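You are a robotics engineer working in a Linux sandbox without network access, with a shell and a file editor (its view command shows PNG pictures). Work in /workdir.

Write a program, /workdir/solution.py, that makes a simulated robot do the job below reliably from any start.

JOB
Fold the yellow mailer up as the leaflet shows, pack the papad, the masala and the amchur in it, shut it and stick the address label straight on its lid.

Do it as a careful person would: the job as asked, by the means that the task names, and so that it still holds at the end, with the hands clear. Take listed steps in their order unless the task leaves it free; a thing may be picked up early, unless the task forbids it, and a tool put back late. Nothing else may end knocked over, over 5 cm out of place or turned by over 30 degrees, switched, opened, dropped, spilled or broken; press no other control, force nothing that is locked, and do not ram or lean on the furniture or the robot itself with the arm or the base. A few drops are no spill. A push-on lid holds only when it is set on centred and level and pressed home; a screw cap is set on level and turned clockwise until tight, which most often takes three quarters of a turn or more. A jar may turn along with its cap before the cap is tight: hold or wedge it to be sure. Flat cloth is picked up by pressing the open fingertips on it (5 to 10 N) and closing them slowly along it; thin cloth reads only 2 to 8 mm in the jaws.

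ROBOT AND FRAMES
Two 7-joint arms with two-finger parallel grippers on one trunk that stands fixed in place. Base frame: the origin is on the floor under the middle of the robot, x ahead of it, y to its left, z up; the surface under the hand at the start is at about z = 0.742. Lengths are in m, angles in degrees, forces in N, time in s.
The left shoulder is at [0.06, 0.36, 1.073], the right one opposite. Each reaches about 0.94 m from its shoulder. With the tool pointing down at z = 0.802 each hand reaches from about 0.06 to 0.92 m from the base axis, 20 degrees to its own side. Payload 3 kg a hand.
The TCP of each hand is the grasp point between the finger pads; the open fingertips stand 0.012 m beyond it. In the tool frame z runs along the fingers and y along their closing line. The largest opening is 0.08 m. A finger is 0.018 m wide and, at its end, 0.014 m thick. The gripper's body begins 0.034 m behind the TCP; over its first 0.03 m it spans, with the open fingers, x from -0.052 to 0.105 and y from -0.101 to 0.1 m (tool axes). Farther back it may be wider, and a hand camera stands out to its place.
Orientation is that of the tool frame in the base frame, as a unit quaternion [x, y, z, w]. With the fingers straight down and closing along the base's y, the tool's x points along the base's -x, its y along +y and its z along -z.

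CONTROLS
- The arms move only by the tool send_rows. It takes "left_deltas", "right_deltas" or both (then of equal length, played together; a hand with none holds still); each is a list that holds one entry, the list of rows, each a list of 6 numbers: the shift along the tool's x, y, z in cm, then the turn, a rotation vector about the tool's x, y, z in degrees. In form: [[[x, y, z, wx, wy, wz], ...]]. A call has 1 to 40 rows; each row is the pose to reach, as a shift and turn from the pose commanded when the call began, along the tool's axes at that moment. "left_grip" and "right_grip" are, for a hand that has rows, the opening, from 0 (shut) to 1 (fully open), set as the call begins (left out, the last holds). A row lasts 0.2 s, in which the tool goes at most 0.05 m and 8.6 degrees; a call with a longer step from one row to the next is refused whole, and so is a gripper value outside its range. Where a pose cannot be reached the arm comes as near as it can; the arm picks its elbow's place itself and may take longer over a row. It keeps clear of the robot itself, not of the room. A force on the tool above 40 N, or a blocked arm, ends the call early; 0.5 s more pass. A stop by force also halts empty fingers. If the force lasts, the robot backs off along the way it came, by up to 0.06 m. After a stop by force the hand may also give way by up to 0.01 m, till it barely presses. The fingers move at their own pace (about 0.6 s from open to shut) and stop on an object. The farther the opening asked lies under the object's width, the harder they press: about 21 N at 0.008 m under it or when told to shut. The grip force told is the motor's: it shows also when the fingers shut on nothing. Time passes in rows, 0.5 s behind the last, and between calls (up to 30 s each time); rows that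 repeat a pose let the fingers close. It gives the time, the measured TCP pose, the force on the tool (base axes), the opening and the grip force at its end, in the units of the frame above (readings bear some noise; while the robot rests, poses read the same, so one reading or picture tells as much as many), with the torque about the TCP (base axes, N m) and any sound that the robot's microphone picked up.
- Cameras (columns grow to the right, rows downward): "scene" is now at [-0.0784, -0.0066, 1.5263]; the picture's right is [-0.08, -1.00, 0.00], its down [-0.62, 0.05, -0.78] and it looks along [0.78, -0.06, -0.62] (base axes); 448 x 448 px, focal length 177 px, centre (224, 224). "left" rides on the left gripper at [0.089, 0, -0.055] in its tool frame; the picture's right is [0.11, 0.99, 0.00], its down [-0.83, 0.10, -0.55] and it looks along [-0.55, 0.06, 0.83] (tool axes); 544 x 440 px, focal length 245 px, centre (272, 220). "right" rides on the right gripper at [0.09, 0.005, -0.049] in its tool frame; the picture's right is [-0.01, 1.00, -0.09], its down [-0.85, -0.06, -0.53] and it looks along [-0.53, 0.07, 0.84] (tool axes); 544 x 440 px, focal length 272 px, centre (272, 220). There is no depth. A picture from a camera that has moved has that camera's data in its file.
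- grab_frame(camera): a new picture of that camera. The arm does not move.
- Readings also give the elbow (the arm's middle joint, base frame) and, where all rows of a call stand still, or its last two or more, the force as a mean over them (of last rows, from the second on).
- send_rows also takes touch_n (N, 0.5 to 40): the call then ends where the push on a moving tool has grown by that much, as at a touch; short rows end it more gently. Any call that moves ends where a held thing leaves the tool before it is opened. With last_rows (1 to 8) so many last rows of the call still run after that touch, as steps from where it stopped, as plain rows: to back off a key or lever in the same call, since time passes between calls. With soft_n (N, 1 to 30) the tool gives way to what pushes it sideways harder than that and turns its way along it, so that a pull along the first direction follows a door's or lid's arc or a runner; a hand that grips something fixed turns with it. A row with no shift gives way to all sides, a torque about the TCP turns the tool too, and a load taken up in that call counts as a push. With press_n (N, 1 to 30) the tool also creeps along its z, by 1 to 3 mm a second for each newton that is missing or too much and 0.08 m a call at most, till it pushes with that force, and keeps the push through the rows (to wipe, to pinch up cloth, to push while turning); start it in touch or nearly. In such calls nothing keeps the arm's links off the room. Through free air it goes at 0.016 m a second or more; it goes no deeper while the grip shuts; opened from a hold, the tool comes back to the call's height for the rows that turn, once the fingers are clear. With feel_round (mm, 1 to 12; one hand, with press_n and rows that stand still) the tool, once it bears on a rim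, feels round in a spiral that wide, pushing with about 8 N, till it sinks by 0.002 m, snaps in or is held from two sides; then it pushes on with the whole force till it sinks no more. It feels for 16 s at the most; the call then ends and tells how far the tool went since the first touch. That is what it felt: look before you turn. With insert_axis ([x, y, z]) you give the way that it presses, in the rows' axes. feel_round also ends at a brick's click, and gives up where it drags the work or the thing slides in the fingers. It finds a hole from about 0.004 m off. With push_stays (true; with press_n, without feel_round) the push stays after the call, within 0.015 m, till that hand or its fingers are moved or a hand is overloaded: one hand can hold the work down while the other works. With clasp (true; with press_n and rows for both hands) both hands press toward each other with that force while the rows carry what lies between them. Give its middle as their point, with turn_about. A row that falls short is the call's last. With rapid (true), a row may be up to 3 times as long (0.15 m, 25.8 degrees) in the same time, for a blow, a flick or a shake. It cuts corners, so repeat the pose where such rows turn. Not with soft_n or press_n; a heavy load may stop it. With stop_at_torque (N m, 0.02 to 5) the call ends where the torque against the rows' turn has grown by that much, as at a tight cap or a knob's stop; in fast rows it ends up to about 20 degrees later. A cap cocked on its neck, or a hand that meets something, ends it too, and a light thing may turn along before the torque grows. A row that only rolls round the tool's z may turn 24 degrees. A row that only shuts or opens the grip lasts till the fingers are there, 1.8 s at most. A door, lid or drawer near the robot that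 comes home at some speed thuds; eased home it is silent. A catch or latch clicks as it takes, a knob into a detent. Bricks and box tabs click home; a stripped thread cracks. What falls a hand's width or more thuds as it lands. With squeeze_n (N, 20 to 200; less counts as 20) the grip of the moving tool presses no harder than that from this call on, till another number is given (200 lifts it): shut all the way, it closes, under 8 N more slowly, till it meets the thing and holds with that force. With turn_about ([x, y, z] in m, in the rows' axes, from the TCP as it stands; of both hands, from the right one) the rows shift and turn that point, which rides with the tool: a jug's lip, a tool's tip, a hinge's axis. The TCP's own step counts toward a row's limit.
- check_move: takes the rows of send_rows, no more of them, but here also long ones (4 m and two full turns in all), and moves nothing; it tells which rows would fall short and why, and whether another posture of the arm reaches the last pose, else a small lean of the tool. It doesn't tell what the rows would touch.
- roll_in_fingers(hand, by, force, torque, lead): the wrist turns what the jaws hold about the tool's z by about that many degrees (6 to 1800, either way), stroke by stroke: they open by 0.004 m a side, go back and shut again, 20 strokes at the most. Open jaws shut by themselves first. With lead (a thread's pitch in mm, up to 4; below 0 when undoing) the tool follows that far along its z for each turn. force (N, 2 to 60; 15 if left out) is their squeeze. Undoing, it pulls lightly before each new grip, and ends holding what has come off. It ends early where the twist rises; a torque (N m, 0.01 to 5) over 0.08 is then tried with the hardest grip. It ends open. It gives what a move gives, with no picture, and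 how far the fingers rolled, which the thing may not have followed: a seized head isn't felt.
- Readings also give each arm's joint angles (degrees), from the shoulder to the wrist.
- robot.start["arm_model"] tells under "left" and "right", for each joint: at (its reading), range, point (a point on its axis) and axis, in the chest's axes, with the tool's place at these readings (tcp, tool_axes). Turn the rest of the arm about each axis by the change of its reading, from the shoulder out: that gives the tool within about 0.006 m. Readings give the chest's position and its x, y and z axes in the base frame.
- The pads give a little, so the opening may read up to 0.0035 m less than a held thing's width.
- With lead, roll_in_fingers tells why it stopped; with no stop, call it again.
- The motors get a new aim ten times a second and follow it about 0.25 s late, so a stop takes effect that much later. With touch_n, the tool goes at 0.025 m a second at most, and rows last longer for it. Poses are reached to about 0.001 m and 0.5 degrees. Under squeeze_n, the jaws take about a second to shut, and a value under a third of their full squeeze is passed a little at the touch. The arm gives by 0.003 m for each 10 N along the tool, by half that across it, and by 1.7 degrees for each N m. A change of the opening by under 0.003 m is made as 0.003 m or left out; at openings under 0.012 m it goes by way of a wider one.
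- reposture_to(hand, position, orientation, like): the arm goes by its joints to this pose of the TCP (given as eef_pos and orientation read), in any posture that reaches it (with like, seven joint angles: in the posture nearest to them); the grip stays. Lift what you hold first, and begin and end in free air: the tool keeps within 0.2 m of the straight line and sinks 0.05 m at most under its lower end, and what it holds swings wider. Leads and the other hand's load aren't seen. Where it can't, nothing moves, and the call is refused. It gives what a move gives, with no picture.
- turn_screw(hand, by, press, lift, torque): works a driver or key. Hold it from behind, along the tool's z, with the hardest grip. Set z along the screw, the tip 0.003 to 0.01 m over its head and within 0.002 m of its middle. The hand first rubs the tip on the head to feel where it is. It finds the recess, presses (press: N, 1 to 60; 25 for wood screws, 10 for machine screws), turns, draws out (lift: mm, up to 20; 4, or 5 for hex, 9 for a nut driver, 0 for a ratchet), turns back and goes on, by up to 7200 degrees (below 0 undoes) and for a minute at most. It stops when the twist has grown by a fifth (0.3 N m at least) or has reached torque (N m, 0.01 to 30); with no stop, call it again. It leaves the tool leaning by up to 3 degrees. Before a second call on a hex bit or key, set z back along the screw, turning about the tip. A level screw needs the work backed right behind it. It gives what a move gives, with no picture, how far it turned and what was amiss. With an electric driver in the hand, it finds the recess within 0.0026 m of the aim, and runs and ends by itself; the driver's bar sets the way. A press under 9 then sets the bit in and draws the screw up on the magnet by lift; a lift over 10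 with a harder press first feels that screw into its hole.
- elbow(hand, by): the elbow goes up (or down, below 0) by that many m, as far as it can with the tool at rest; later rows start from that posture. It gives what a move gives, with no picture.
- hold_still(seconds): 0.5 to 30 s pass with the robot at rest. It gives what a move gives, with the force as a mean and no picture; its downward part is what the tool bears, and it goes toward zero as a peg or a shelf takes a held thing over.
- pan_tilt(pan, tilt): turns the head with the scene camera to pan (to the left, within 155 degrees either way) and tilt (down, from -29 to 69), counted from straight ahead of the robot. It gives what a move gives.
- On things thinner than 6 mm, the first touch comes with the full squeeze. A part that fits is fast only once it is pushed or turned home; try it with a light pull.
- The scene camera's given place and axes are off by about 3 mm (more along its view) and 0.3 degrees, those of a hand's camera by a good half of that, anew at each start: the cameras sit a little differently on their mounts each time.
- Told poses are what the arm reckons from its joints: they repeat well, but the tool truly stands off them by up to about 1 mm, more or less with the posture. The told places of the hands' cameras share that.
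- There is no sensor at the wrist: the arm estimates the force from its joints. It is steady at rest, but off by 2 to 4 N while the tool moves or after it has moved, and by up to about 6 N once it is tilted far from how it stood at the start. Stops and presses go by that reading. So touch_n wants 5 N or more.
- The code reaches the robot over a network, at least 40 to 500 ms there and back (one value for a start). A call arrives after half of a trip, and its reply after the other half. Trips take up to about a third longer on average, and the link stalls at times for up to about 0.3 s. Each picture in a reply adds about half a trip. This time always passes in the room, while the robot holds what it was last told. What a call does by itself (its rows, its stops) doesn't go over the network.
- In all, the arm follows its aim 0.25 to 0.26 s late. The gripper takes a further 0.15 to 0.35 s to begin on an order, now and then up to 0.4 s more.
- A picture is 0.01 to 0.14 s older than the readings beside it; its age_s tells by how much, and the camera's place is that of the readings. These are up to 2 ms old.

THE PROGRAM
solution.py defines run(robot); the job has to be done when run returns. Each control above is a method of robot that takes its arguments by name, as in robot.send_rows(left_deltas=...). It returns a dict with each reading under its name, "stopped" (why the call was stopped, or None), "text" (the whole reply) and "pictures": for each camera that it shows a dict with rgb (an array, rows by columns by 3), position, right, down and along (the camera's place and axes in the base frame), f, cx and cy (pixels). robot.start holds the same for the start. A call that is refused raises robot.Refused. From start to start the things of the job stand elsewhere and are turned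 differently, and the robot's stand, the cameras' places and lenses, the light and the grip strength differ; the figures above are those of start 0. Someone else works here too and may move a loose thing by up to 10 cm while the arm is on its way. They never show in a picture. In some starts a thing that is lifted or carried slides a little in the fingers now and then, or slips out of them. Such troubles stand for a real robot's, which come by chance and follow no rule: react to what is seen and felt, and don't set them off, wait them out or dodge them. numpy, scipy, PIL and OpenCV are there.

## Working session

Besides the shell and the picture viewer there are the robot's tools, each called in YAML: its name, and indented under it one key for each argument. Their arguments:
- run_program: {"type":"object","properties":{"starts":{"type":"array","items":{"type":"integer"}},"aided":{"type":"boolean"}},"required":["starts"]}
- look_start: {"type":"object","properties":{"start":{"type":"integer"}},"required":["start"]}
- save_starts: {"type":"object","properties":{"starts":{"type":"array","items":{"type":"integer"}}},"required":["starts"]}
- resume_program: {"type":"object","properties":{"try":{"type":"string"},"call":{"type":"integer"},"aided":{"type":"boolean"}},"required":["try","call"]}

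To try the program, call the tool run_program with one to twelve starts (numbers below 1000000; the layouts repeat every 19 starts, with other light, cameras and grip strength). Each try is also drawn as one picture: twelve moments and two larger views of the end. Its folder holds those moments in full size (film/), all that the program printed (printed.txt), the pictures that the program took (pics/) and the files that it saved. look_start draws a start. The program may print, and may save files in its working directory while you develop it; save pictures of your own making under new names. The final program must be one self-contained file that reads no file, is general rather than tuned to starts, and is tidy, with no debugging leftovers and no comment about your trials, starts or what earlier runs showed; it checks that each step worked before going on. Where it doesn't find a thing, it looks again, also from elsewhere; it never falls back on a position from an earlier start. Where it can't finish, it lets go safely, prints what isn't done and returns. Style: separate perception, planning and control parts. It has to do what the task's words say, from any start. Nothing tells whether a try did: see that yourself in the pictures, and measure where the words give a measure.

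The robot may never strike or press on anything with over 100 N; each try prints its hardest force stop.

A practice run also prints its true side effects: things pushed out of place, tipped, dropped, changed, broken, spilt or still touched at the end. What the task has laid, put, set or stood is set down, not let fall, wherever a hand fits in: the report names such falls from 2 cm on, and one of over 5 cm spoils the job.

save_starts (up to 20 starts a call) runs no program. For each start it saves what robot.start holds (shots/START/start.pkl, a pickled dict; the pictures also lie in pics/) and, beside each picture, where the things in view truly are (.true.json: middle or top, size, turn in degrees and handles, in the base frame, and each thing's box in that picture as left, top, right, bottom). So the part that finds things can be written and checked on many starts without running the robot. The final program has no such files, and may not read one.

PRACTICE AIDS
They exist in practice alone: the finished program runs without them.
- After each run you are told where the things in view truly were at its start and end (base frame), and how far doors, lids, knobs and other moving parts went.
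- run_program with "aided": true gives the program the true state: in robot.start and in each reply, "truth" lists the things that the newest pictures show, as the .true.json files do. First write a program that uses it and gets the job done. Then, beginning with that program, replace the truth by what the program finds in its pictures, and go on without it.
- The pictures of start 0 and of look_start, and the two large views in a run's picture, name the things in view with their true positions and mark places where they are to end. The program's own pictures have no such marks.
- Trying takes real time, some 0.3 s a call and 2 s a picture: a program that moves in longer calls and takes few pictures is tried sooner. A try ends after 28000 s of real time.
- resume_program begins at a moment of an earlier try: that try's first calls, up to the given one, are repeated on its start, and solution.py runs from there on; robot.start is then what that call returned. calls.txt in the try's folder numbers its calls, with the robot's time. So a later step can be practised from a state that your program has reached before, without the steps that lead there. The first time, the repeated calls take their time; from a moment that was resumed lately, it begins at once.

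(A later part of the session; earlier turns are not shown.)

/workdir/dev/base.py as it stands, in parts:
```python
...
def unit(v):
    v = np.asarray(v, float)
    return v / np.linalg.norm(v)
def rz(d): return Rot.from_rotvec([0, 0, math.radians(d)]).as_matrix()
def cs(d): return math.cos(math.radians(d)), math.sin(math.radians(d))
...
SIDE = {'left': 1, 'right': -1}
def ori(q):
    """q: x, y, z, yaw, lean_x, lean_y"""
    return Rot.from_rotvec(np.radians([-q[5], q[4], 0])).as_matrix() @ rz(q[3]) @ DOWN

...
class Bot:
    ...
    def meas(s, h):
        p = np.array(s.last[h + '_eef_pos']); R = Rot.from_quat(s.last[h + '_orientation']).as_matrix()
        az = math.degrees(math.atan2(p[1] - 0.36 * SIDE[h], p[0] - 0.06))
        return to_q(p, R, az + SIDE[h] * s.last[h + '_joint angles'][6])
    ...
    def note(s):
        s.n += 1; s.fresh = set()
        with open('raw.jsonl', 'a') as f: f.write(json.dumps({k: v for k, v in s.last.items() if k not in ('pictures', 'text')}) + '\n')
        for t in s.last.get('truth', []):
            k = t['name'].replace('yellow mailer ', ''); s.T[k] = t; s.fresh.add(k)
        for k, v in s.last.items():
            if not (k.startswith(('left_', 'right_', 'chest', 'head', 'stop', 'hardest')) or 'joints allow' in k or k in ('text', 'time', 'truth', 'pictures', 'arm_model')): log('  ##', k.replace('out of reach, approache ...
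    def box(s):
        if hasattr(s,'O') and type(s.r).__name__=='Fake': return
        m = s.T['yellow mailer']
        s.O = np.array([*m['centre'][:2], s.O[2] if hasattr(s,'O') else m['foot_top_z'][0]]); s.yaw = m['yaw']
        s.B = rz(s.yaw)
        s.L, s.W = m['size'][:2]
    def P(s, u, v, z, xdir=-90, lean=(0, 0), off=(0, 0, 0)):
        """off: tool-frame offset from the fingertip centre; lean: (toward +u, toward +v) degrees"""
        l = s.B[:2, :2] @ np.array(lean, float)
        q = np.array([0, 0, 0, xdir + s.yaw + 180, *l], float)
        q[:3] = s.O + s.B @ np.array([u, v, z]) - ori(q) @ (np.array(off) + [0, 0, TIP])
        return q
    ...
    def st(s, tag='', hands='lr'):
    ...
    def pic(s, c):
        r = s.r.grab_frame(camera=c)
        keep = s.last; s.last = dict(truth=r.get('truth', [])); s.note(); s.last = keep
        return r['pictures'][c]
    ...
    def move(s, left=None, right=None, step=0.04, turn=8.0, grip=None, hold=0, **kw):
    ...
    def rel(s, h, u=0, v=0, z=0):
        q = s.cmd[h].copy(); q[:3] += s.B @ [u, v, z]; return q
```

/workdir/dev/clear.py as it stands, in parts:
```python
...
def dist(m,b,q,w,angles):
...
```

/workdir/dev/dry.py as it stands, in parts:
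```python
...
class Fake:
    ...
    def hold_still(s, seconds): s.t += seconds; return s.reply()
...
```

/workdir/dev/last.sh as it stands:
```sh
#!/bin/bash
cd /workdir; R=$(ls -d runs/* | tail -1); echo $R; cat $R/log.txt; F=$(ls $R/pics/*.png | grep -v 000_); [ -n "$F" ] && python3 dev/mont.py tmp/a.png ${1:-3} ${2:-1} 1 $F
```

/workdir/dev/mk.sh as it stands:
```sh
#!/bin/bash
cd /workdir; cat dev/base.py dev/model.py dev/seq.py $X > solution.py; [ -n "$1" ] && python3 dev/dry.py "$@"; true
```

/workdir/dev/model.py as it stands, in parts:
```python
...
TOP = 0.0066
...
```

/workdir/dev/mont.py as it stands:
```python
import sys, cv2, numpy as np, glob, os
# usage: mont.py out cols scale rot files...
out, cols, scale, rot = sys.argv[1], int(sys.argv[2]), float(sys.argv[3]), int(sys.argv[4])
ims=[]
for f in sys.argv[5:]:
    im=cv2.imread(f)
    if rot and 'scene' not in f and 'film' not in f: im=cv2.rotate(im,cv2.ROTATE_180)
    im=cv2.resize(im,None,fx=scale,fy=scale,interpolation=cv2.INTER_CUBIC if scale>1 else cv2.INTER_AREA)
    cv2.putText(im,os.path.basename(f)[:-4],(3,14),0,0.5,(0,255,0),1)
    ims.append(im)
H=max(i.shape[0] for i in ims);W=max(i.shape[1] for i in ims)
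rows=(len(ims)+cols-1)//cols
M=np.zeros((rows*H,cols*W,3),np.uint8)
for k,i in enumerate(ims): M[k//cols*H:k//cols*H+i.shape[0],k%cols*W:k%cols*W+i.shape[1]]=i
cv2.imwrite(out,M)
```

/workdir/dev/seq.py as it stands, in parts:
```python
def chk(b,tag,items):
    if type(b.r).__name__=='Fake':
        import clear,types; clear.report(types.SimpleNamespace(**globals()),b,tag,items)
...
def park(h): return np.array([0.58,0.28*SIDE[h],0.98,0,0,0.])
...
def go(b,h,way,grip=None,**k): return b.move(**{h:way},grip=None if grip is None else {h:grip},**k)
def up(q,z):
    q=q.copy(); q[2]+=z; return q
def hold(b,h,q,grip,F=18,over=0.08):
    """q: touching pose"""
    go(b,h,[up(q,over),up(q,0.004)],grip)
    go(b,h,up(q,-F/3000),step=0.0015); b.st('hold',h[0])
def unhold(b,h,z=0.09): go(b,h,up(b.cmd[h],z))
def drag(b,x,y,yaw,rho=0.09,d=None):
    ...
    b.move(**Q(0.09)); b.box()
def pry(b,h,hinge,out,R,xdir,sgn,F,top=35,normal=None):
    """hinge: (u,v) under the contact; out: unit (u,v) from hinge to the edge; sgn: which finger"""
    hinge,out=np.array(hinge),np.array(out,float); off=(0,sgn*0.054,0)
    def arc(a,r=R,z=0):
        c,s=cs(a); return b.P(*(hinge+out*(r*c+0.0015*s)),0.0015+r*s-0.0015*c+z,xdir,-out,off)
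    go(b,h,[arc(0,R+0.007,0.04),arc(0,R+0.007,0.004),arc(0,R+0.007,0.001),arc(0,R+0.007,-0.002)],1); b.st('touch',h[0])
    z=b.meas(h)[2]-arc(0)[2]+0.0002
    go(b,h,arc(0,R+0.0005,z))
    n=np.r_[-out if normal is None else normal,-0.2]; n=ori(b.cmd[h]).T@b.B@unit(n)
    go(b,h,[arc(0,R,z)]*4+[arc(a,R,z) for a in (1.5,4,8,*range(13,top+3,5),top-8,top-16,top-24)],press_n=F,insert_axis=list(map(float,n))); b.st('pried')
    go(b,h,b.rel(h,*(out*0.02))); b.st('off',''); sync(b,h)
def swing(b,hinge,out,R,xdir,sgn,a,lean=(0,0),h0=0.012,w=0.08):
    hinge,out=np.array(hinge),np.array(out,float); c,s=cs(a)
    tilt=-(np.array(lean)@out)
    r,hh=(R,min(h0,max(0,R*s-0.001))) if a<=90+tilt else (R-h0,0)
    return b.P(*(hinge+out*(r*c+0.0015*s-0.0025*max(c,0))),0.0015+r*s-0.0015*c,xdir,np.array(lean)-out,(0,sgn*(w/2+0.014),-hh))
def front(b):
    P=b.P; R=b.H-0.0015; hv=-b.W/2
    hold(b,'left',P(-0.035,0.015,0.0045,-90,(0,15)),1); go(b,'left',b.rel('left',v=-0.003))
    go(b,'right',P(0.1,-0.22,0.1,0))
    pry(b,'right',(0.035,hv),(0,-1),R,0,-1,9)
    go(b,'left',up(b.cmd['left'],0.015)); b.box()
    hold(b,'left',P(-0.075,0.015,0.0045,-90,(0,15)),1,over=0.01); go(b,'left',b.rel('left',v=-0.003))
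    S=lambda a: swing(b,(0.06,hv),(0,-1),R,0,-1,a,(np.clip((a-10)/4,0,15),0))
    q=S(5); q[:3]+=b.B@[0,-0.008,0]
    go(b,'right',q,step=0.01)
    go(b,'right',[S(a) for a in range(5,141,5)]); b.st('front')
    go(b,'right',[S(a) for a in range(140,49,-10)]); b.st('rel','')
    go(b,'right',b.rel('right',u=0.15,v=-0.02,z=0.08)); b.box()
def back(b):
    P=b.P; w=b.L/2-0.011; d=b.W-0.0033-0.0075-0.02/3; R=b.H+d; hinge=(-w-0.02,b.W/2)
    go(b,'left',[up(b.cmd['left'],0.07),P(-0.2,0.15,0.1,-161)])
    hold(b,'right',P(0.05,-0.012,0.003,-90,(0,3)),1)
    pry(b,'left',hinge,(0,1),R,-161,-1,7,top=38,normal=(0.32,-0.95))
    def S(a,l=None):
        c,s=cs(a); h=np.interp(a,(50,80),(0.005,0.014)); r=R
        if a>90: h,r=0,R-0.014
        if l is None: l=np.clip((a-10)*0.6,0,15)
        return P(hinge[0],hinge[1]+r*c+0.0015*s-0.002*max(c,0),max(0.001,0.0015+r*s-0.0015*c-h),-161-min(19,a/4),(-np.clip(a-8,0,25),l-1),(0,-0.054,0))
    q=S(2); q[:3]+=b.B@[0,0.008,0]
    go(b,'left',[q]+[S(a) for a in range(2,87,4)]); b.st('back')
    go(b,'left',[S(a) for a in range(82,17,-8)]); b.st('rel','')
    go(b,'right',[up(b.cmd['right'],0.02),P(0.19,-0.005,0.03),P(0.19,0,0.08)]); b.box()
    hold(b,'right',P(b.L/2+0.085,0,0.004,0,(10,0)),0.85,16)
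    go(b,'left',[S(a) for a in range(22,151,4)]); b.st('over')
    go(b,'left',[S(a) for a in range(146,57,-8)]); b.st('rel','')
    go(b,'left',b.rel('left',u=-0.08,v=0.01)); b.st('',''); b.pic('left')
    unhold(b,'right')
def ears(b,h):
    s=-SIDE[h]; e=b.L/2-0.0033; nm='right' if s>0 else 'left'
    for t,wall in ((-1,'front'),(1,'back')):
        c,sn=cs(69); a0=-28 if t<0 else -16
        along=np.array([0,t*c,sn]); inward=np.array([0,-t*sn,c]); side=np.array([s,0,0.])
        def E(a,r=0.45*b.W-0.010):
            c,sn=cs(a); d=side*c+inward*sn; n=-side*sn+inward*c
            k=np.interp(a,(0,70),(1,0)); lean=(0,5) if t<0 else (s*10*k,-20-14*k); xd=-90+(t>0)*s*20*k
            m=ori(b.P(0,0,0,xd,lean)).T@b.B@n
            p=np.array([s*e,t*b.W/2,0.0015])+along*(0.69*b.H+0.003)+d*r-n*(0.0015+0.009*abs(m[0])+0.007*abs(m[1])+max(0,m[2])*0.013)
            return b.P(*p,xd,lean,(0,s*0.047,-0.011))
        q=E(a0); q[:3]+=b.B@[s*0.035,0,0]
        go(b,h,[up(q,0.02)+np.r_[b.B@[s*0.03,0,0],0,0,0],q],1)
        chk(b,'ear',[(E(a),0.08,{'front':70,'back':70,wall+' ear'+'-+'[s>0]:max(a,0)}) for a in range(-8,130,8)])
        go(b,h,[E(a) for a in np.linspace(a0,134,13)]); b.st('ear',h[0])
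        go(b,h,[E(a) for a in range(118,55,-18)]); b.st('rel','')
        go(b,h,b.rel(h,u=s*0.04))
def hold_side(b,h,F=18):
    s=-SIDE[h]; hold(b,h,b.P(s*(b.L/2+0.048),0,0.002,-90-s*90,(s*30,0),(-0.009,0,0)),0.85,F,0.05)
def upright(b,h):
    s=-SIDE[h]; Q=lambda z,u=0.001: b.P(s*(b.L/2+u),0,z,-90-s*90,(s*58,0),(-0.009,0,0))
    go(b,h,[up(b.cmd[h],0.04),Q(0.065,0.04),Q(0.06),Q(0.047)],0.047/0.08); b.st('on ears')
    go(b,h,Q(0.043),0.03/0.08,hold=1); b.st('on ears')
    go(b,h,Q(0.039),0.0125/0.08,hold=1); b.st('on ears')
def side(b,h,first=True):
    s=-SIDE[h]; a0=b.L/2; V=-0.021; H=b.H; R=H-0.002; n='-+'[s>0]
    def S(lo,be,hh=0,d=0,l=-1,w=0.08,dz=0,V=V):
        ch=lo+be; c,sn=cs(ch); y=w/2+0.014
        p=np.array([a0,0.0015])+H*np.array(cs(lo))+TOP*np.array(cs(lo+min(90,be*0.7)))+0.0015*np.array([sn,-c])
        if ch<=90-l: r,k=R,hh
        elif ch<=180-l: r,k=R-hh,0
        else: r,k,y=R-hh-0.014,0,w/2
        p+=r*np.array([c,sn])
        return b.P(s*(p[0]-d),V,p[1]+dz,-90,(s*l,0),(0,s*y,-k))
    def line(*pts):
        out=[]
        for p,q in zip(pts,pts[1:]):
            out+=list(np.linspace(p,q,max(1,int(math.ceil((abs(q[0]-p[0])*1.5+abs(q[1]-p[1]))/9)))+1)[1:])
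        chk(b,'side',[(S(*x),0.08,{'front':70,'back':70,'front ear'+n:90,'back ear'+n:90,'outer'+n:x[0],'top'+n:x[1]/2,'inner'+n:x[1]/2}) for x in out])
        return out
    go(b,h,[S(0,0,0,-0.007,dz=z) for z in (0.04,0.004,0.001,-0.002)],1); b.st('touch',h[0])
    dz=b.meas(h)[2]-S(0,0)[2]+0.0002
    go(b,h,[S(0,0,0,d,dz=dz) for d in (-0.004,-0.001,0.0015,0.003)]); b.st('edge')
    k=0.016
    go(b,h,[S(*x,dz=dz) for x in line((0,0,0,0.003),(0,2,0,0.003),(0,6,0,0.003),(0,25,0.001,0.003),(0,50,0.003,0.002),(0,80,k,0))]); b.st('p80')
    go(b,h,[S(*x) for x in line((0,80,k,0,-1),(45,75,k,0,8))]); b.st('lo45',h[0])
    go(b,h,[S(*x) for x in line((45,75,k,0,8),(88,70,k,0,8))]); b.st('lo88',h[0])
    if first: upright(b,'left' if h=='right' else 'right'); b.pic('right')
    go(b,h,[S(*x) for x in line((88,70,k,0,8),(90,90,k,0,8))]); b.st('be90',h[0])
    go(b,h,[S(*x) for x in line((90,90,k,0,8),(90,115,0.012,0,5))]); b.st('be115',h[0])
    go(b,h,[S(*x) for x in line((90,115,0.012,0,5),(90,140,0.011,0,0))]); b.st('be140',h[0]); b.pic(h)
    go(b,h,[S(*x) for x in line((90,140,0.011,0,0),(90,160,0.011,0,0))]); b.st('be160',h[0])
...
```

```bash
cd /workdir && cp dev/seq.py dev/seq2.py && python3 - <<'EOF'
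s=open('dev/seq.py').read()
head=s[:s.index('def pry(')]
new='''def dwell(b,t=11):
    b.last=b.r.hold_still(seconds=t); b.note()
def pry(b,h,hinge,out,R,xdir,sgn,bite,top=35):
    """hinge: (u,v) under the contact; out: unit (u,v) from hinge to the edge; sgn: which finger"""
    hinge,out=np.array(hinge),np.array(out,float); off=(0,sgn*0.054,0)
    def arc(a,r=R,z=0):
        c,s=cs(a); return b.P(*(hinge+out*(r*c+0.0015*s)),0.0015+r*s-0.0015*c+z,xdir,-out,off)
    go(b,h,[arc(0,R+0.007,z) for z in (0.04,0.004,0.001,-0.002)],1); b.st('touch',h[0])
    z=b.meas(h)[2]-arc(0)[2]+0.0002
    go(b,h,[arc(0,R+d,z) for d in np.linspace(0.004,-bite,5)]); b.st('edge')
    k=0.055/R
    go(b,h,[arc(a,R-bite,z) for a in (2*k,6*k,*np.arange(12*k,top,7*k),top)]); b.st('pried')
    go(b,h,[arc(a,R-bite*(a/top),z) for a in (top-8,top-16,top-24)]+[arc(top-24,R+0.02,z)]); b.st('off','')
'''+s[s.index('def swing('):s.index('def ears(')]
new=new.replace("0,-1,9)","0,-1,0.005)").replace("-161,-1,7,top=38,normal=(0.32,-0.95))","-161,-1,0.004,top=38)")
new=new.replace("range(5,141,5)]); b.st('front')","range(5,146,5)]); dwell(b); b.st('front')").replace("b.st('over')","dwell(b); b.st('over')").replace("; b.pic('left')\n","\n")
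new+='''def ears(b,h):
    s=-SIDE[h]; e=b.L/2-0.0033
    for t,wall in ((-1,'front'),(1,'back')):
        c,sn=cs(84 if t<0 else 80); a0=-20 if t<0 else -12
        along=np.array([0,t*c,sn]); inward=np.array([0,-t*sn,c]); side=np.array([s,0,0.])
        def E(a,r=0.45*b.W-0.009):
            c,sn=cs(a); d=side*c+inward*sn; n=-side*sn+inward*c
            k=np.interp(a,(0,70),(1,0)); lean=(0,-10*k) if t<0 else (s*10*k,-22-20*k); xd=-90+(t>0)*s*20*k
            m=ori(b.P(0,0,0,xd,lean)).T@b.B@n
            high,deep=(b.H-0.040,0.002) if t<0 else (0.69*b.H+0.003,0.011)
            p=np.array([s*e,t*b.W/2,0.0015])+along*high+d*r-n*(0.0015+0.009*abs(m[0])+0.007*abs(m[1])+max(0,m[2])*deep)
            return b.P(*p,xd,lean,(0,s*0.047,-deep))
        q=E(a0); q[:3]+=b.B@[s*0.035,0,0]
        go(b,h,[up(q,0.03)+np.r_[b.B@[s*0.03,0,0],0,0,0],q],1)
        chk(b,'ear',[(E(a),0.08,{'front':84,'back':83,'lid':4,wall+' ear'+'-+'[s>0]:max(a,0)}) for a in range(-8,140,8)])
        top=138 if t<0 else 144
        for i,p in enumerate(np.array_split(np.linspace(a0,top,14),4)):
            go(b,h,[E(a) for a in p]); b.st(f'ear{p[-1]:.0f}',h[0])
        dwell(b)
        go(b,h,[E(a) for a in range(124,65,-18)]); b.st('rel','')
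        go(b,h,b.rel(h,u=s*0.05))
def hold_floor(b,h):
    hold(b,h,b.P(-SIDE[h]*(b.L/2+0.036),-0.004,0.003,-90),1,14,0.07)
def hold_wall(b,h):
    s=-SIDE[h]; Q=lambda v,z: b.P(s*(b.L/2-0.028),-b.W/2+v,b.H+z,-90+s*20,(s*12,-5),(0,s*0.04,0))
    go(b,h,[Q(-0.005,0.03),Q(-0.005,0.005)],1)
    go(b,h,Q(-0.005,-0.002),step=0.0015); b.st('on wall',h[0])
    go(b,h,[Q(0.003,-0.002),Q(0.003,-0.006)],step=0.002); b.st('on wall',h[0])
def side(b,h):
    s=-SIDE[h]; a0=b.L/2; V=-0.015; H=b.H; R=H-0.002; n='-+'[s>0]; w=0.04
    def S(lo,be,hh=0,d=0,l=-1,dz=0,V=-0.022):
        ch=lo+be; c,sn=cs(ch); y=w/2+0.014
        p=np.array([a0,0.0015])+H*np.array(cs(lo))+TOP*np.array(cs(lo+be*0.5))+0.0015*np.array([sn,-c])
        if ch<=90-l: r,k=R,hh
        elif ch<=180-l: r,k=R-hh,0
        else: r,k,y=R-hh-0.014,0,w/2
        p+=r*np.array([c,sn])
        return b.P(s*(p[0]-d),V,p[1]+dz,-90,(s*l,0),(0,s*y,-k))
    def line(*pts):
        out=[]
        for p,q in zip(pts,pts[1:]):
            out+=list(np.linspace(p,q,max(1,int(math.ceil((abs(q[0]-p[0])*1.5+abs(q[1]-p[1]))/9)))+1)[1:])
        chk(b,'side',[(S(*x),w,{'front':90,'back':83,'lid':4,'front ear'+n:90,'back ear'+n:90,'outer'+n:x[0],'top'+n:x[1]/2,'inner'+n:x[1]/2}) for x in out])
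        return out
    go(b,h,[S(0,0,0,-0.007,dz=z) for z in (0.04,0.004,0.001,-0.002)],w/0.08); b.st('touch',h[0])
    dz=b.meas(h)[2]-S(0,0)[2]+0.0002
    go(b,h,[S(0,0,0,d,dz=dz) for d in (-0.004,-0.001,0.0015,0.004)]); b.st('edge')
    k=0.013
    go(b,h,[S(*x,dz=dz) for x in line((0,0,0,0.004),(0,2,0,0.004),(0,6,0,0.004),(0,25,0.001,0.004),(0,50,0.003,0.003),(0,72,k,0))]); b.st('p72')
    go(b,h,[S(*x) for x in line((0,72,k,0,-1),(12,62,k,0,10),(45,62,k,0,10))]); b.st('lo45',h[0])
    go(b,h,[S(*x) for x in line((45,62,k,0,10),(90,62,k,0,10))]); b.st('lo90',h[0])
    go(b,h,[S(*x) for x in line((90,62,k,0,10),(90,90,0.011,0,0))]); b.st('be90',h[0])
    go(b,h,[S(*x) for x in line((90,90,0.011,0,0),(90,115,0.007,0,0))]); b.st('be115',h[0])
    go(b,h,[S(*x) for x in line((90,115,0.007,0,0),(90,140,-0.002,0,0))]); b.st('be140',h[0]); b.pic(h)
    for w,z in ((0.028,0.032),(0.016,0.033),(0,0.033)):
        go(b,h,b.P(s*(a0+0.0025-max(w,0.0116)/2),-0.022,H-z),w/0.08,step=0.002,hold=2); b.st(f'w{w}',h[0])
    b.pic(h)
    go(b,h,b.cmd[h],0.4); b.st('open',h[0])
def run(robot):
    b = Bot(robot); b.box(); b.H=0.056; b.O[2]=0.7377
    b.move(left=park('left'),right=park('right'))
    drag(b,0.51,0.03,-50); go(b,'right',park('right'))
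    front(b); back(b)
    go(b,'left',b.P(-0.2,0,0.1))
    drag(b,0.53,0.0,-92,0.17,0)
'''
open('dev/seq.py','w').write(head+new)
EOF
X= dev/mk.sh 3
```

```text
time 163 calls 45
```

run_program:
  starts: [3]
  aided: true

```text
start 3: the program ran to its end; ended at 162 s after 47 calls; force stops 1, the hardest at 40 N; side effects: none; picture: runs/032_start3/film.png
truly, at the start (base frame, m): yellow mailer middle [0.543, 0.049, 0.739], turned -89.0 degrees; papad middle [0.458, 0.416, 0.747], turned 4.0 degrees; yellow mailer inside top [0.547, 0.049, 0.74], turned -89.0 degrees; masala middle [0.639, 0.458, 0.747], turned 0.0 degrees; amchur middle [0.612, 0.359, 0.747], turned 178.0 degrees; address label middle [0.703, -0.347, 0.813], turned -51.0 degrees; yellow mailer right inner wall middle [0.546, -0.129, 0.739], turned to -0.0 degrees (shut 90.0, open 0.0); yellow mailer right wall top middle [0.546, -0.098, 0.739], turned to -0.0 degrees (shut 90.0, open 0.0); yellow mailer right outer wall middle [0.545, -0.067, 0.739], turned to -0.0 degrees (shut 90.0, open 0.0); yellow mailer right back ear middle [0.624, -0.058, 0.739], turned to 0.0 degrees (shut 90.0, open 0.0); yellow mailer right front ear middle [0.466, -0.06, 0.739], turned to -0.0 degrees (shut 90.0, open 0.0); yellow mailer right lid wing middle [0.705, -0.046, 0.739], turned to 0.0 degrees (shut 90.0, open 0.0); yellow mailer back wall middle [0.624, 0.05, 0.739], turned to -0.0 degrees (shut 90.0, open 0.0); yellow mailer front wall middle [0.463, 0.048, 0.739], turned to 0.0 degrees (shut 90.0, open 0.0); yellow mailer lid middle [0.703, 0.052, 0.739], turned to -0.0 degrees (shut 90.0, open 0.0); label feeder middle [0.738, -0.319, 0.775], turned -51.0 degrees
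truly, at the end (base frame, m): yellow mailer middle [0.531, 0.003, 0.739], turned -86.0 degrees; papad middle [0.458, 0.416, 0.747], turned 4.0 degrees; yellow mailer inside top [0.535, 0.003, 0.741], turned -86.0 degrees; masala middle [0.639, 0.458, 0.747], turned 0.0 degrees; amchur middle [0.612, 0.359, 0.747], turned 178.0 degrees; yellow mailer left lid wing middle [0.6, 0.104, 0.844], turned to 1.4 degrees (shut 90.0, open 0.0); yellow mailer left inner wall middle [0.52, 0.18, 0.739], turned to 0.0 degrees (shut 90.0, open 0.0); yellow mailer right inner wall middle [0.542, -0.175, 0.739], turned to 0.0 degrees (shut 90.0, open 0.0); yellow mailer left wall top middle [0.522, 0.15, 0.739], turned to -0.1 degrees (shut 90.0, open 0.0); yellow mailer right wall top middle [0.54, -0.145, 0.739], turned to -0.0 degrees (shut 90.0, open 0.0); yellow mailer left back ear middle [0.584, 0.114, 0.765], turned to -1.3 degrees (shut 90.0, open 0.0); yellow mailer left outer wall middle [0.524, 0.119, 0.739], turned to 0.0 degrees (shut 90.0, open 0.0); yellow mailer right outer wall middle [0.538, -0.114, 0.739], turned to 0.0 degrees (shut 90.0, open 0.0); yellow mailer right lid wing middle [0.613, -0.09, 0.844], turned to 0.0 degrees (shut 90.0, open 0.0); yellow mailer right back ear middle [0.597, -0.102, 0.765], turned to -1.3 degrees (shut 90.0, open 0.0); yellow mailer right front ear middle [0.459, -0.11, 0.742], turned to 0.0 degrees (shut 90.0, open 0.0)
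truly, parts that move: yellow mailer right inner wall turns from 90 (shut) to 0 (open) degrees: -0 at the start, -0 to 0.5 on the way, 0 at the end; yellow mailer right wall top turns from 90 (shut) to 0 (open) degrees: -0 at the start, -0.1 to 0.2 on the way, -0 at the end; yellow mailer right outer wall turns from 90 (shut) to 0 (open) degrees: -0 at the start, -0.8 to -0 on the way, 0 at the end; yellow mailer right back ear turns from 90 (shut) to 0 (open) degrees: 0 at the start, -6.9 to 0 on the way, -1.3 at the end; yellow mailer right front ear turns from 90 (shut) to 0 (open) degrees: -0 at the start, -0 to -0 on the way, 0 at the end; yellow mailer right lid wing turns from 90 (shut) to 0 (open) degrees: 0 at the start, 0 to 0 on the way, 0 at the end; yellow mailer back wall turns from 90 (shut) to 0 (open) degrees: -0 at the start, -0 to 81.7 on the way, 81.6 at the end; yellow mailer front wall turns from 90 (shut) to 0 (open) degrees: 0 at the start, 0 to 5.8 on the way, 5.8 at the end
```

```bash
cd /workdir && dev/last.sh 3 0.8 2>/dev/null
```

```text
runs/032_start3
[5] dragged l:-83.7,33.9,4.4 F-0.2,3.3,6.3 w9 r:84.7,-32.2,3.9 F1.1,-1.7,6.6 w9 M1,1,1 y-9 t0 |
[9] hold l:-34.9,15.2,5.0 F-5.6,-4.5,18.4 w80 M0,0,1 y0 t0 |
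[12] touch r:34.7,-168.6,0.4 F1.5,-2.7,5.7 w80 M0,0,1 y0 t0 |
[13] edge l:-34.7,15.1,5.0 F-2.7,2.5,15.8 w80 r:34.9,-162.0,0.7 F2.1,-14.8,6.7 w79 M0,0,1 y0 t0 |
STOP in row 2 (left hand): the force on the tool passed its limit at 40 N (the readings are from after the stop); the commanded pose is now the mea
[14] pried l:-35.3,15.5,5.3 F1.4,0.7,1.3 w80 r:35.2,-161.8,0.9 F-0.4,1.6,1.5 w80 M-0,4,1 y1 t0 |
[15] off M-0,4,1 y1 t0 |
[18] hold l:-74.3,15.2,4.9 F-3.2,-5.8,18.3 w80 M0,0,1 y0 t0 |
[22] front l:-73.5,16.0,5.1 F-0.8,3.1,15.4 w80 r:59.7,-72.6,27.5 F0.2,0.7,1.3 w80 M1,6,1 y2 t0 | f=6
[23] rel M1,6,1 y2 t0 | f=6
[27] hold r:49.7,-10.7,2.5 F2.5,-3.5,14.7 w80 M-1,-1,1 y0 t0 | f=6
[28] touch l:-114.2,255.8,0.5 F-0.7,-1.1,4.7 w80 M-1,-1,1 y0 t0 | f=6
[29] edge l:-114.7,246.6,1.0 F0.6,5.3,0.4 w79 r:49.6,-10.6,2.5 F2.5,-3.3,14.6 w80 M-1,-1,1 y0 t0 | f=6
[30] pried l:-115.5,217.8,87.0 F-2.2,3.8,1.3 w79 r:49.5,-10.7,2.5 F2.5,-3.5,14.7 w80 M-1,-2,1 y0 t0 | b=28 f=6 llw=5 l=12
[31] off M-1,-1,1 y0 t0 | b=8 f=6
[32] back l:-94.4,116.6,118.6 F1.5,2.7,1.0 w80 r:49.3,-10.4,2.5 F0.9,-1.9,14.4 w80 M-1,-1,1 y0 t0 | b=79 f=6 llw=3 l=10
[33] rel M-1,-1,1 y0 t0 | b=34 f=6
[36] hold r:173.4,1.5,3.8 F2.3,-2.4,14.1 w68 M0,0,1 y0 t0 | b? f?
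[38] over l:-94.3,-6.4,55.5 F0.8,4.5,1.9 w80 r:173.3,1.7,3.8 F2.3,-2.1,14.2 w68 M-0,-2,1 y1 t0 | b? f? lbe=-7 llw=12 rbe=-7
[39] rel M0,-1,1 y1 t0 | b? f? l=4
[40]  M0,-1,1 y1 t0 | b=82 f=6 l?
[46] dragged l:-170.4,0.3,4.5 F-1.5,-4.2,10.1 w8 r:169.2,2.0,3.8 F0.3,1.6,7.3 w7 M-3,1,1 y6 t0 | b? f? l?
```

```bash
cd /workdir && python3 - <<'EOF'
s=open('dev/seq.py').read()
s=s.replace("""    go(b,h,[arc(0,R+d,z) for d in np.linspace(0.004,-bite,5)]); b.st('edge')
""","""    R-=feel_edge(b,h,lambda d: arc(0,R-d,z))
""")
s=s.replace("def pry(",'''def feel_edge(b,h,pose):
    way=unit(pose(0.01)[:3]-pose(0)[:3]); last=-0.007
    for d in (0.0025,0.005,0.0075):
        go(b,h,[pose(x) for x in np.arange(d,last+1e-4,-0.0025)[::-1]]); last=d
        at=(b.meas(h)-pose(0))[:3]@way; b.st(f'edge {at*1000:.1f}',h[0])
        if d-at>0.0015: break
    return at-0.0003
def pry(''')
s=s.replace("0,-1,0.005)","0,-1,0.0038)").replace("-161,-1,0.004,top=38)","-161,-1,0.003,top=38)")
s=s.replace("""    go(b,h,[S(0,0,0,d,dz=dz) for d in (-0.004,-0.001,0.0015,0.004)]); b.st('edge')
""","""    a0-=feel_edge(b,h,lambda d: S(0,0,0,d,dz=dz))
""").replace("(0,0,0,0.004),(0,2,0,0.004),(0,6,0,0.004),(0,25,0.001,0.004),(0,50,0.003,0.003)","(0,0,0,0.003),(0,2,0,0.003),(0,6,0,0.003),(0,25,0.001,0.003),(0,50,0.003,0.002)")
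open('dev/seq.py','w').write(s)
EOF
X= dev/mk.sh 3
```

```text
call 16 pry+9: 25 ('l5ah', 'l6') row 5/6
time 166 calls 49
```

run_program:
  starts: [3]
  aided: true

```text
start 3: the program ran to its end; ended at 163 s after 48 calls; force stops 0; side effects: none; picture: runs/033_start3/film.png
truly, at the start (base frame, m): yellow mailer middle [0.543, 0.049, 0.739], turned -89.0 degrees; papad middle [0.458, 0.416, 0.747], turned 4.0 degrees; yellow mailer inside top [0.547, 0.049, 0.74], turned -89.0 degrees; masala middle [0.639, 0.458, 0.747], turned 0.0 degrees; amchur middle [0.612, 0.359, 0.747], turned 178.0 degrees; address label middle [0.703, -0.347, 0.813], turned -51.0 degrees; yellow mailer right inner wall middle [0.546, -0.129, 0.739], turned to -0.0 degrees (shut 90.0, open 0.0); yellow mailer right wall top middle [0.546, -0.098, 0.739], turned to -0.0 degrees (shut 90.0, open 0.0); yellow mailer right outer wall middle [0.545, -0.067, 0.739], turned to -0.0 degrees (shut 90.0, open 0.0); yellow mailer right back ear middle [0.624, -0.058, 0.739], turned to 0.0 degrees (shut 90.0, open 0.0); yellow mailer right front ear middle [0.466, -0.06, 0.739], turned to -0.0 degrees (shut 90.0, open 0.0); yellow mailer right lid wing middle [0.705, -0.046, 0.739], turned to 0.0 degrees (shut 90.0, open 0.0); yellow mailer back wall middle [0.624, 0.05, 0.739], turned to -0.0 degrees (shut 90.0, open 0.0); yellow mailer front wall middle [0.463, 0.048, 0.739], turned to 0.0 degrees (shut 90.0, open 0.0); yellow mailer lid middle [0.703, 0.052, 0.739], turned to -0.0 degrees (shut 90.0, open 0.0); label feeder middle [0.738, -0.319, 0.775], turned -51.0 degrees
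truly, at the end (base frame, m): yellow mailer middle [0.53, 0.002, 0.739], turned -86.0 degrees; papad middle [0.458, 0.416, 0.747], turned 4.0 degrees; yellow mailer inside top [0.535, 0.002, 0.741], turned -86.0 degrees; masala middle [0.639, 0.458, 0.747], turned 0.0 degrees; amchur middle [0.612, 0.359, 0.747], turned 178.0 degrees; yellow mailer left lid wing middle [0.599, 0.104, 0.844], turned to 1.4 degrees (shut 90.0, open 0.0); yellow mailer left inner wall middle [0.519, 0.18, 0.739], turned to 0.0 degrees (shut 90.0, open 0.0); yellow mailer right inner wall middle [0.542, -0.175, 0.739], turned to 0.0 degrees (shut 90.0, open 0.0); yellow mailer left wall top middle [0.521, 0.149, 0.739], turned to -0.0 degrees (shut 90.0, open 0.0); yellow mailer left back ear middle [0.583, 0.114, 0.765], turned to -1.2 degrees (shut 90.0, open 0.0); yellow mailer right wall top middle [0.54, -0.145, 0.739], turned to -0.0 degrees (shut 90.0, open 0.0); yellow mailer right front ear middle [0.48, -0.109, 0.765], turned to -1.1 degrees (shut 90.0, open 0.0); yellow mailer left outer wall middle [0.523, 0.118, 0.739], turned to -0.0 degrees (shut 90.0, open 0.0); yellow mailer right outer wall middle [0.538, -0.114, 0.739], turned to 0.0 degrees (shut 90.0, open 0.0); yellow mailer right lid wing middle [0.612, -0.09, 0.844], turned to 0.0 degrees (shut 90.0, open 0.0); yellow mailer left front ear middle [0.467, 0.106, 0.765], turned to -1.1 degrees (shut 90.0, open 0.0)
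truly, parts that move: yellow mailer right inner wall turns from 90 (shut) to 0 (open) degrees: -0 at the start, -0 to 0.7 on the way, 0 at the end; yellow mailer right wall top turns from 90 (shut) to 0 (open) degrees: -0 at the start, -0.1 to 0.3 on the way, -0 at the end; yellow mailer right outer wall turns from 90 (shut) to 0 (open) degrees: -0 at the start, -1.4 to 0.1 on the way, 0 at the end; yellow mailer right back ear turns from 90 (shut) to 0 (open) degrees: 0 at the start, -6.7 to 0 on the way, -1.2 at the end; yellow mailer right front ear turns from 90 (shut) to 0 (open) degrees: -0 at the start, -8.8 to -0 on the way, -1.1 at the end; yellow mailer right lid wing turns from 90 (shut) to 0 (open) degrees: 0 at the start, 0 to 0 on the way, 0 at the end; yellow mailer back wall turns from 90 (shut) to 0 (open) degrees: -0 at the start, -0 to 81.7 on the way, 81.7 at the end; yellow mailer front wall turns from 90 (shut) to 0 (open) degrees: 0 at the start, 0 to 139 on the way, 82.5 at the end
```

```bash
cd /workdir && dev/last.sh 3 0.8 2>/dev/null
```

```text
runs/033_start3
[5] dragged l:-83.9,34.3,4.4 F-1.6,4.8,9.1 w8 r:84.5,-32.1,3.9 F1.9,-3.2,7.0 w9 M2,4,1 y-11 t0 |
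[9] hold l:-35.2,15.3,5.0 F-5.4,-5.5,17.0 w80 M0,1,1 y0 t0 |
[12] touch r:34.4,-168.5,0.2 F1.7,-1.1,4.4 w80 M0,1,1 y1 t0 |
[13] edge 0.4 r:34.5,-161.2,0.9 F1.2,-7.3,3.0 w79 M0,1,1 y1 t0 |
[14] pried l:-34.6,15.9,5.0 F-1.8,1.8,14.0 w80 r:36.5,-152.6,28.4 F1.9,-4.7,-0.4 w79 M1,2,1 y1 t0 | f=29
[15] off M1,2,1 y1 t0 | f=11
[18] hold l:-75.5,15.6,4.9 F-4.4,-5.3,17.9 w80 M0,0,1 y0 t0 | f=11
[22] front l:-74.5,15.8,5.1 F-0.9,1.9,15.0 w80 r:58.5,-73.2,30.6 F-2.8,-1.5,7.5 w80 M1,2,1 y1 t0 | f=139 lfe=-9 rfe=-9
[23] rel M1,2,1 y1 t0 | f=82
[27] hold r:50.4,-11.5,2.5 F1.4,-3.1,14.2 w80 M-1,-1,1 y0 t0 | f=82
[28] touch l:-115.2,255.7,0.8 F0.7,-0.5,3.5 w80 M-1,-1,1 y0 t0 | f=82
[29] edge 1.9 l:-116.2,246.6,1.1 F0.2,3.2,-0.7 w80 M-1,-1,1 y0 t0 | f=82
[30] edge 2.6 l:-116.6,246.0,1.0 F-0.2,5.6,0.0 w79 M-1,-1,1 y0 t0 | f=82
[31] pried l:-117.0,216.3,87.1 F-1.5,4.4,1.7 w79 r:50.3,-11.6,2.5 F1.6,-3.3,14.0 w80 M-1,-2,1 y0 t0 | b=28 f=82 llw=7 l=12
[32] off M-1,-2,1 y0 t0 | b=8 f=82
[33] back l:-95.3,117.1,118.8 F1.1,3.4,1.1 w80 r:49.9,-11.5,2.5 F0.8,-1.8,12.8 w80 M-1,-2,1 y0 t0 | b=78 f=82 llw=3 l=10
[34] rel M-1,-2,1 y0 t0 | b=34 f=82
[37] hold r:173.8,0.5,3.8 F0.7,-4.5,14.7 w68 M0,0,1 y0 t0 | b? f?
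[39] over l:-95.4,-6.9,55.4 F2.0,2.8,1.9 w80 r:173.5,1.0,3.8 F0.6,-2.9,14.3 w68 M-0,-2,2 y1 t0 | b? f? lbe=-7 llw=11 rbe=-7
[40] rel M-0,-2,1 y1 t0 | b? f? l=4
[41]  M-0,-2,1 y1 t0 | b=82 f=82 l?
[47] dragged l:-171.5,0.1,4.3 F-2.4,-3.6,11.9 w7 r:169.7,-0.2,3.9 F-0.6,1.6,8.7 w7 M-2,-0,1 y6 t0 | b? f? l?
```

```bash
cd /workdir && cat > dev/x.py <<'EOF'
def run(robot):
    b = Bot(robot); b.box(); b.H=0.056; b.O[2]=0.7377; P=b.P
    b.move(left=P(-0.2,0,0.1),right=P(0.22,0,0.1),grip=dict(left=1,right=1))
    hold_floor(b,'left'); b.box()
    ears(b,'right'); unhold(b,'left',0.07); go(b,'left',P(-0.22,0,0.1))
    go(b,'right',P(0.18,-0.03,0.1)); b.box(); hold_wall(b,'right'); b.box()
    ears(b,'left'); b.box(); side(b,'left')
EOF
X=dev/x.py dev/mk.sh 3 runs/033_start3 48
```

```text
ear 19 body/front 5@4; f+/front ear+ -1@6; body/front ear+ 6@4
call 11 ears+13: 133 ('body', 'body') row 0/13 right unreachable right j6
ear 19 cam/inner+ 4@0; f+/back ear+ -1@18; body/wing+ 3@0; f+/wing+ 7@0; cam/table 7@0; box/wing+ 8@12
call 12 ears+17: 102 ('body', 'body') row 5/6 right unreachable right j6
ear 19 body/front 5@4; f-/front ear- -1@6; body/front ear- 6@4
call 31 ears+13: 125 ('body', 'body') row 0/13 left unreachable
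ear 19 cam/inner- 4@0; f-/back ear- -1@18; body/wing- 3@0; f-/wing- 7@0; cam/table 7@0; box/wing- 8@12
call 32 ears+17: 104 ('body', 'body') row 5/6 left unreachable left j6
side 11 f-/inner- -1@4; f+/table 3@0; f-/table 2@0
side 10 f-/inner- -1@7
side 8 f-/inner- -1@4
call 44 side+22: 19 ('body', 'body') row 7/8
side 4 f-/inner- -1@0; f+/top- 2@3; f+/inner- 3@3; f+/outer- 5@3
call 45 side+23: 6 ('body', 'body') row 3/4
side 3 f+/outer- -0@2; f+/top- -1@0; f+/inner- 1@2; f-/inner- 1@0; f+/front ear- -1@2
call 46 side+24: 5 ('body', 'body') row 2/3
side 3 f+/outer- -1@0; f+/top- -1@0; f+/inner- 1@0; f-/inner- 4@0; f+/front ear- -1@1
call 47 side+25: 5 ('body', 'body') row 0/3
call 48 side+27: 6 ('body', 'body') row 0/5
call 49 side+27: 7 ('body', 'body') row 0/6
call 50 side+27: 9 ('body', 'body') row 0/4
call 51 side+29: 9 ('body', 'body') row 0/1
time 142 calls 51
```

```bash
cd /workdir && sed -i "s/    return at-0.0003/    return 0 if type(b.r).__name__=='Fake' else at-0.0003/" dev/seq.py && cat > tmp/opt_ear3.py <<'EOF'
import sys,types,itertools; sys.path.insert(0,'dev')
import numpy as np, kin, clear
src=open('dev/base.py').read()+open('dev/model.py').read(); g={}; exec(src,g); m=types.SimpleNamespace(**g)
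print(kin.AM['right']['range'])
def mk(L,W,H):
    b=m.Bot.__new__(m.Bot); b.O=np.array([0.6,0,0.74]); b.yaw=-90; b.B=m.rz(-90); b.L,b.W,b.H=L,W,H; return b
def E(b,a,lean,xd,dr,high,deep=0.011,s=1,t=1):
    e=b.L/2-0.0033; c,sn=m.cs(82); r=0.45*b.W-dr
    along=np.array([0,t*c,sn]); inward=np.array([0,-t*sn,c]); side=np.array([s,0,0.])
    c,sn=m.cs(a); d=side*c+inward*sn; n=-side*sn+inward*c
    mm=m.ori(b.P(0,0,0,xd,lean)).T@b.B@n
    p=np.array([s*e,t*b.W/2,0.0015])+along*(0.69*b.H+high)+d*r-n*(0.0015+0.009*abs(mm[0])+0.007*abs(mm[1])+max(0,mm[2])*deep)
    return b.P(*p,xd,lean,(0,s*0.047,-deep))
out=[]
for lv,lu,yw,deep in itertools.product((-20,-27,-34),(0,10,20),(0,20,40,60),(0.009,0.014)):
    worst=(9,)
    for dims in ((0.165,0.102,0.054),(0.19,0.104,0.065)):
        b=mk(*dims); d=clear.dist(m,b,E(b,-8,(lu,lv),-90+yw,0.007,0.002,deep),0.08,{'front':82,'back':82,'lid':4,'front ear+':83})
        d={k:v for k,v in d.items() if k!=('f+','back ear+')}; k=min(d,key=d.get); worst=min(worst,(round(d[k]*1000,1),k))
    out.append((worst,lv,lu,yw,deep))
for lv in (-20,-27,-34):
    for o in sorted([o for o in out if o[1]==lv])[::-1][:4]: print(o)
EOF
python3 tmp/opt_ear3.py
```

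```text
[[-164.0, 164.0], [-99.0, 99.0], [-164.0, 164.0], [6.0, 174.0], [-164.0, 164.0], [-33.0, 179.0], [-209.0, 119.0]]
((np.float64(-5.4), ('body', 'wing+')), -20, 20, 60, 0.009)
((np.float64(-5.8), ('body', 'wing+')), -20, 20, 60, 0.014)
((np.float64(-7.3), ('body', 'wing+')), -20, 20, 40, 0.009)
((np.float64(-8.1), ('body', 'wing+')), -20, 20, 40, 0.014)
((np.float64(-2.3), ('body', 'wing+')), -27, 20, 60, 0.009)
((np.float64(-2.6), ('body', 'wing+')), -27, 20, 60, 0.014)
((np.float64(-2.7), ('body', 'wing+')), -27, 20, 40, 0.014)
((np.float64(-2.7), ('body', 'wing+')), -27, 20, 40, 0.009)
((np.float64(2.5), ('body', 'wing+')), -34, 20, 40, 0.009)
((np.float64(1.5), ('body', 'wing+')), -34, 20, 40, 0.014)
((np.float64(1.1), ('box', 'wing+')), -34, 20, 60, 0.009)
((np.float64(0.8), ('body', 'wing+')), -34, 20, 20, 0.009)
```

```bash
cd /workdir && python3 - <<'EOF'
s=open('dev/seq.py').read()
new='''def ears(b,h):
    s=-SIDE[h]; e=b.L/2-0.0033; c,sn=cs(83); ear=0.45*b.W
    for t,wall in ((1,'back'),(-1,'front')):
        along=np.array([0,t*c,sn]); inward=np.array([0,-t*sn,c]); side=np.array([s,0,0.])
        def E(a):
            c,sn=cs(a); d=side*c+inward*sn; n=-side*sn+inward*c; p=np.array([s*e,t*b.W/2,0.0015])-n*0.0015
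            if t>0:
                turn=np.interp(a,(40,130),(0,90)); lean=np.interp(a,(40,80),(24,14)); x=np.array([s,-1])*cs(turn)
                p+=along*np.interp(a,(30,60),(0.014,b.H-0.036))+d*(ear-0.011)
                return b.P(*p,-90+s*(90-turn),x*lean,(-0.007,-s*0.028,-0.002))
            lean=(0,np.interp(a,(0,70),(-10,0))); m=ori(b.P(0,0,0,-90,lean)).T@b.B@n
            p+=along*(b.H-0.039)+d*(ear-0.009)-n*(0.009*abs(m[0])+0.007*abs(m[1]))
            return b.P(*p,-90,lean,(0,s*0.035,-0.002))
        a0=-20
        q=E(a0); q[:3]+=b.B@[s*0.03,0,0]
        go(b,h,[up(q,0.05)+np.r_[b.B@[s*0.03,0,0],0,0,0],q],0.7)
        chk(b,'ear',[(E(a),0.056,{'front':84,'back':82,'lid':4,'back ear'+'-+'[s>0]:83,wall+' ear'+'-+'[s>0]:max(a,0)}) for a in range(-20,141,8)])
        for i,p in enumerate(np.array_split(np.linspace(a0,142,20),4)):
            go(b,h,[E(a) for a in p],turn=8.5); b.st(f'ear{p[-1]:.0f}',h[0])
        dwell(b)
        go(b,h,[E(a) for a in range(126,61,-8)],turn=8.5); b.st('rel','')
        go(b,h,b.rel(h,u=s*0.01,z=0.05))
'''
s=s[:s.index('def ears(')]+new+s[s.index('def hold_floor'):]
s=s.replace("-90+s*20,(s*12,-5)","-90+s*25,(s*16,-8)")
open('dev/seq.py','w').write(s)
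EOF
X=dev/x.py dev/mk.sh 3 runs/033_start3 48
```

```text
ear 21 f+/outer+ 2@0; box/wing+ 3@0; pilot/wing+ 8@0; f+/table 5@0; f-/table 5@0; f-/back ear+ -1@16; f-/outer+ 4@3; belly/wing+ 3@10; f+/front ear+ -1@11; body/wing+ 4@10; f+/front -1@11; body/front ear+ 7@10; body/front 7@12; box/lid 0@20
call 7 ears+18: 17 ('body', 'body') row 9/10
call 8 ears+18: -22 ('body', 'belly') row 7/8
call 9 ears+20: -19 ('body', 'belly') row 0/18
ear 21 body/front 6@4; f+/front ear+ -1@10; body/front ear+ 8@6
call 15 ears+18: 22 ('body', 'body') row 4/5
ear 21 f-/outer- 2@0; box/wing- 3@0; f+/table 5@0; f-/table 5@0; f+/back ear- -1@16; f+/outer- 4@3; belly/wing- 3@10; f-/front ear- -1@11; body/wing- 4@10; f-/front -1@11; body/front ear- 7@10; body/front 7@12; box/lid 0@20
call 27 ears+18: 0 ('body', 'body') row 9/10
call 28 ears+18: -4 ('body', 'body') row 0/8
call 29 ears+20: -5 ('body', 'body') row 6/18
ear 21 body/front 6@4; f-/front ear- -1@10; body/front ear- 8@6
side 11 f-/inner- -1@7; f+/table 3@0; f-/table 2@0
side 10 f-/inner- -0@0
side 8 f-/inner- -0@5
side 4 f-/inner- -0@3; f+/outer- 7@3; f+/top- 7@3
call 45 side+23: 17 ('body', 'body') row 3/4
side 3 f+/outer- 2@2; f+/top- 2@2; f-/inner- 0@1; f+/inner- 8@1; f+/front ear- 6@2
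call 46 side+24: 16 ('body', 'body') row 2/3
side 3 f+/outer- 2@0; f+/top- 2@0; f+/inner- 8@0; f-/inner- -0@0; f+/front ear- 5@0
call 47 side+25: 16 ('body', 'body') row 0/3
call 48 side+27: 17 ('body', 'body') row 0/5
call 49 side+27: 18 ('body', 'body') row 0/6
call 50 side+27: 21 ('body', 'body') row 0/4
call 51 side+29: 22 ('body', 'body') row 0/1
time 162 calls 51
```

```bash
cd /workdir && python3 - <<'EOF'
s=open('dev/seq.py').read()
new='''def ears(b,h):
    s=-SIDE[h]; e=b.L/2-0.0033; c,sn=cs(83); ear=0.45*b.W; sg='-+'[s>0]
    for t,kind,a0,a1 in ((-1,'front',-20,142),(1,'start',-16,62),(1,'back',16,142)):
        along=np.array([0,t*c,sn]); inward=np.array([0,-t*sn,c]); side=np.array([s,0,0.])
        def E(a):
            c,sn=cs(a); d=side*c+inward*sn; n=-side*sn+inward*c; p=np.array([s*e,t*b.W/2,0.0015])-n*0.0015
            if kind=='start': return b.P(*(p+along*0.016+d*(ear-0.011)),-90+s*90,(s*24,0),(-0.007,-s*0.04,-0.002))
            lean=(0,np.interp(a,(0,70),(-10,0)) if t<0 else np.interp(a,(20,80),(-30,-20))); m=ori(b.P(0,0,0,-90,lean)).T@b.B@n
            high,deep=(b.H-0.039,0.002) if t<0 else (0.69*b.H+0.003,0.012)
            p+=along*high+d*(ear-0.009)-n*(0.009*abs(m[0])+0.007*abs(m[1])+max(0,m[2])*deep)
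            return b.P(*p,-90,lean,(0,s*0.047,-deep))
        q=E(a0); q[:3]+=b.B@[s*0.03,0,0]
        go(b,h,[up(q,0.04)+np.r_[b.B@[s*0.03,0,0],0,0,0],q],1)
        chk(b,'ear',[(E(a),0.08,{'front':84,'back':82,'lid':4,'front ear'+sg:83,('front','back')[t>0]+' ear'+sg:max(a,0)}) for a in range(a0,a1+1,8)])
        for i,p in enumerate(np.array_split(np.arange(a1,a0-1,-9)[::-1],2)):
            go(b,h,[E(a) for a in p]); b.st(f'ear{p[-1]:.0f}',h[0])
        if a1>90: dwell(b)
        go(b,h,[E(a) for a in np.linspace(a1,0.5*a1-12,7)[1:]]); b.st('rel','')
        go(b,h,b.rel(h,u=s*0.05,z=0.02))
'''
s=s[:s.index('def ears(')]+new+s[s.index('def hold_floor'):]
s=s.replace("w=0.04\n","w=0.044\n").replace("-90+s*25,(s*16,-8)","-90+s*30,(s*16,-10)")
open('dev/seq.py','w').write(s)
EOF
X=dev/x.py dev/mk.sh 3 runs/033_start3 48
```

```text
ear 21 body/front 6@4; f+/front ear+ -1@10; body/front ear+ 8@4
ear 10 f+/outer+ 5@0; f-/back ear+ -1@6; f+/table 8@0; f-/table 8@0; f-/outer+ 6@2; belly/wing+ -2@9; body/wing+ 1@9
ear 16 body/lid 7@0; f+/back ear+ -1@0; body/wing+ 6@0
ear 21 body/front 6@4; f-/front ear- -1@10; body/front ear- 8@4
ear 10 f-/outer- 5@0; f+/back ear- -1@6; f+/table 8@0; f-/table 8@0; f+/outer- 6@2; belly/wing- -2@9; body/wing- 1@9
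ear 16 body/lid 7@0; f-/back ear- -1@0; body/wing- 6@0
side 11 f-/inner- -1@7; f+/table 3@0; f-/table 2@0
side 10 f-/inner- -0@0
side 8 f-/inner- -0@5
side 4 f-/inner- -0@2
call 47 side+23: 24 ('body', 'body') row 3/4
side 3 f+/outer- 6@2; f+/top- 6@2; f-/inner- 0@1
call 48 side+24: 22 ('body', 'body') row 2/3
side 3 f+/outer- 6@0; f+/top- 6@0; f-/inner- -0@0
call 49 side+25: 22 ('body', 'body') row 0/3
call 50 side+27: 23 ('body', 'body') row 0/5
call 51 side+27: 24 ('body', 'body') row 0/6
time 166 calls 53
```

```bash
cd /workdir && python3 - <<'EOF'
s=open('dev/seq.py').read()
s=s.replace("(1,'start',-16,62),(1,'back',16,142)","(1,'start',-16,58),(1,'back',16,142)")
s=s.replace("-90+s*90,(s*24,0),(-0.007","-90+s*(90-max(0,a)/6),(s*(24+a/15),0),(-0.007")
open('dev/seq.py','w').write(s)
EOF
X=dev/x.py dev/mk.sh 3 runs/033_start3 48 | grep "ear 10"
```

```text
ear 10 f+/outer+ 5@0; f-/back ear+ -1@2; pilot/wing+ 7@0; f+/table 8@0; f-/table 8@0; f-/outer+ 6@2; f+/front 6@9; f+/front ear+ 6@9
ear 10 f-/outer- 5@0; f+/back ear- -1@2; f+/table 8@0; f-/table 8@0; f+/outer- 6@2; f-/front 6@9; f-/front ear- 6@9
```

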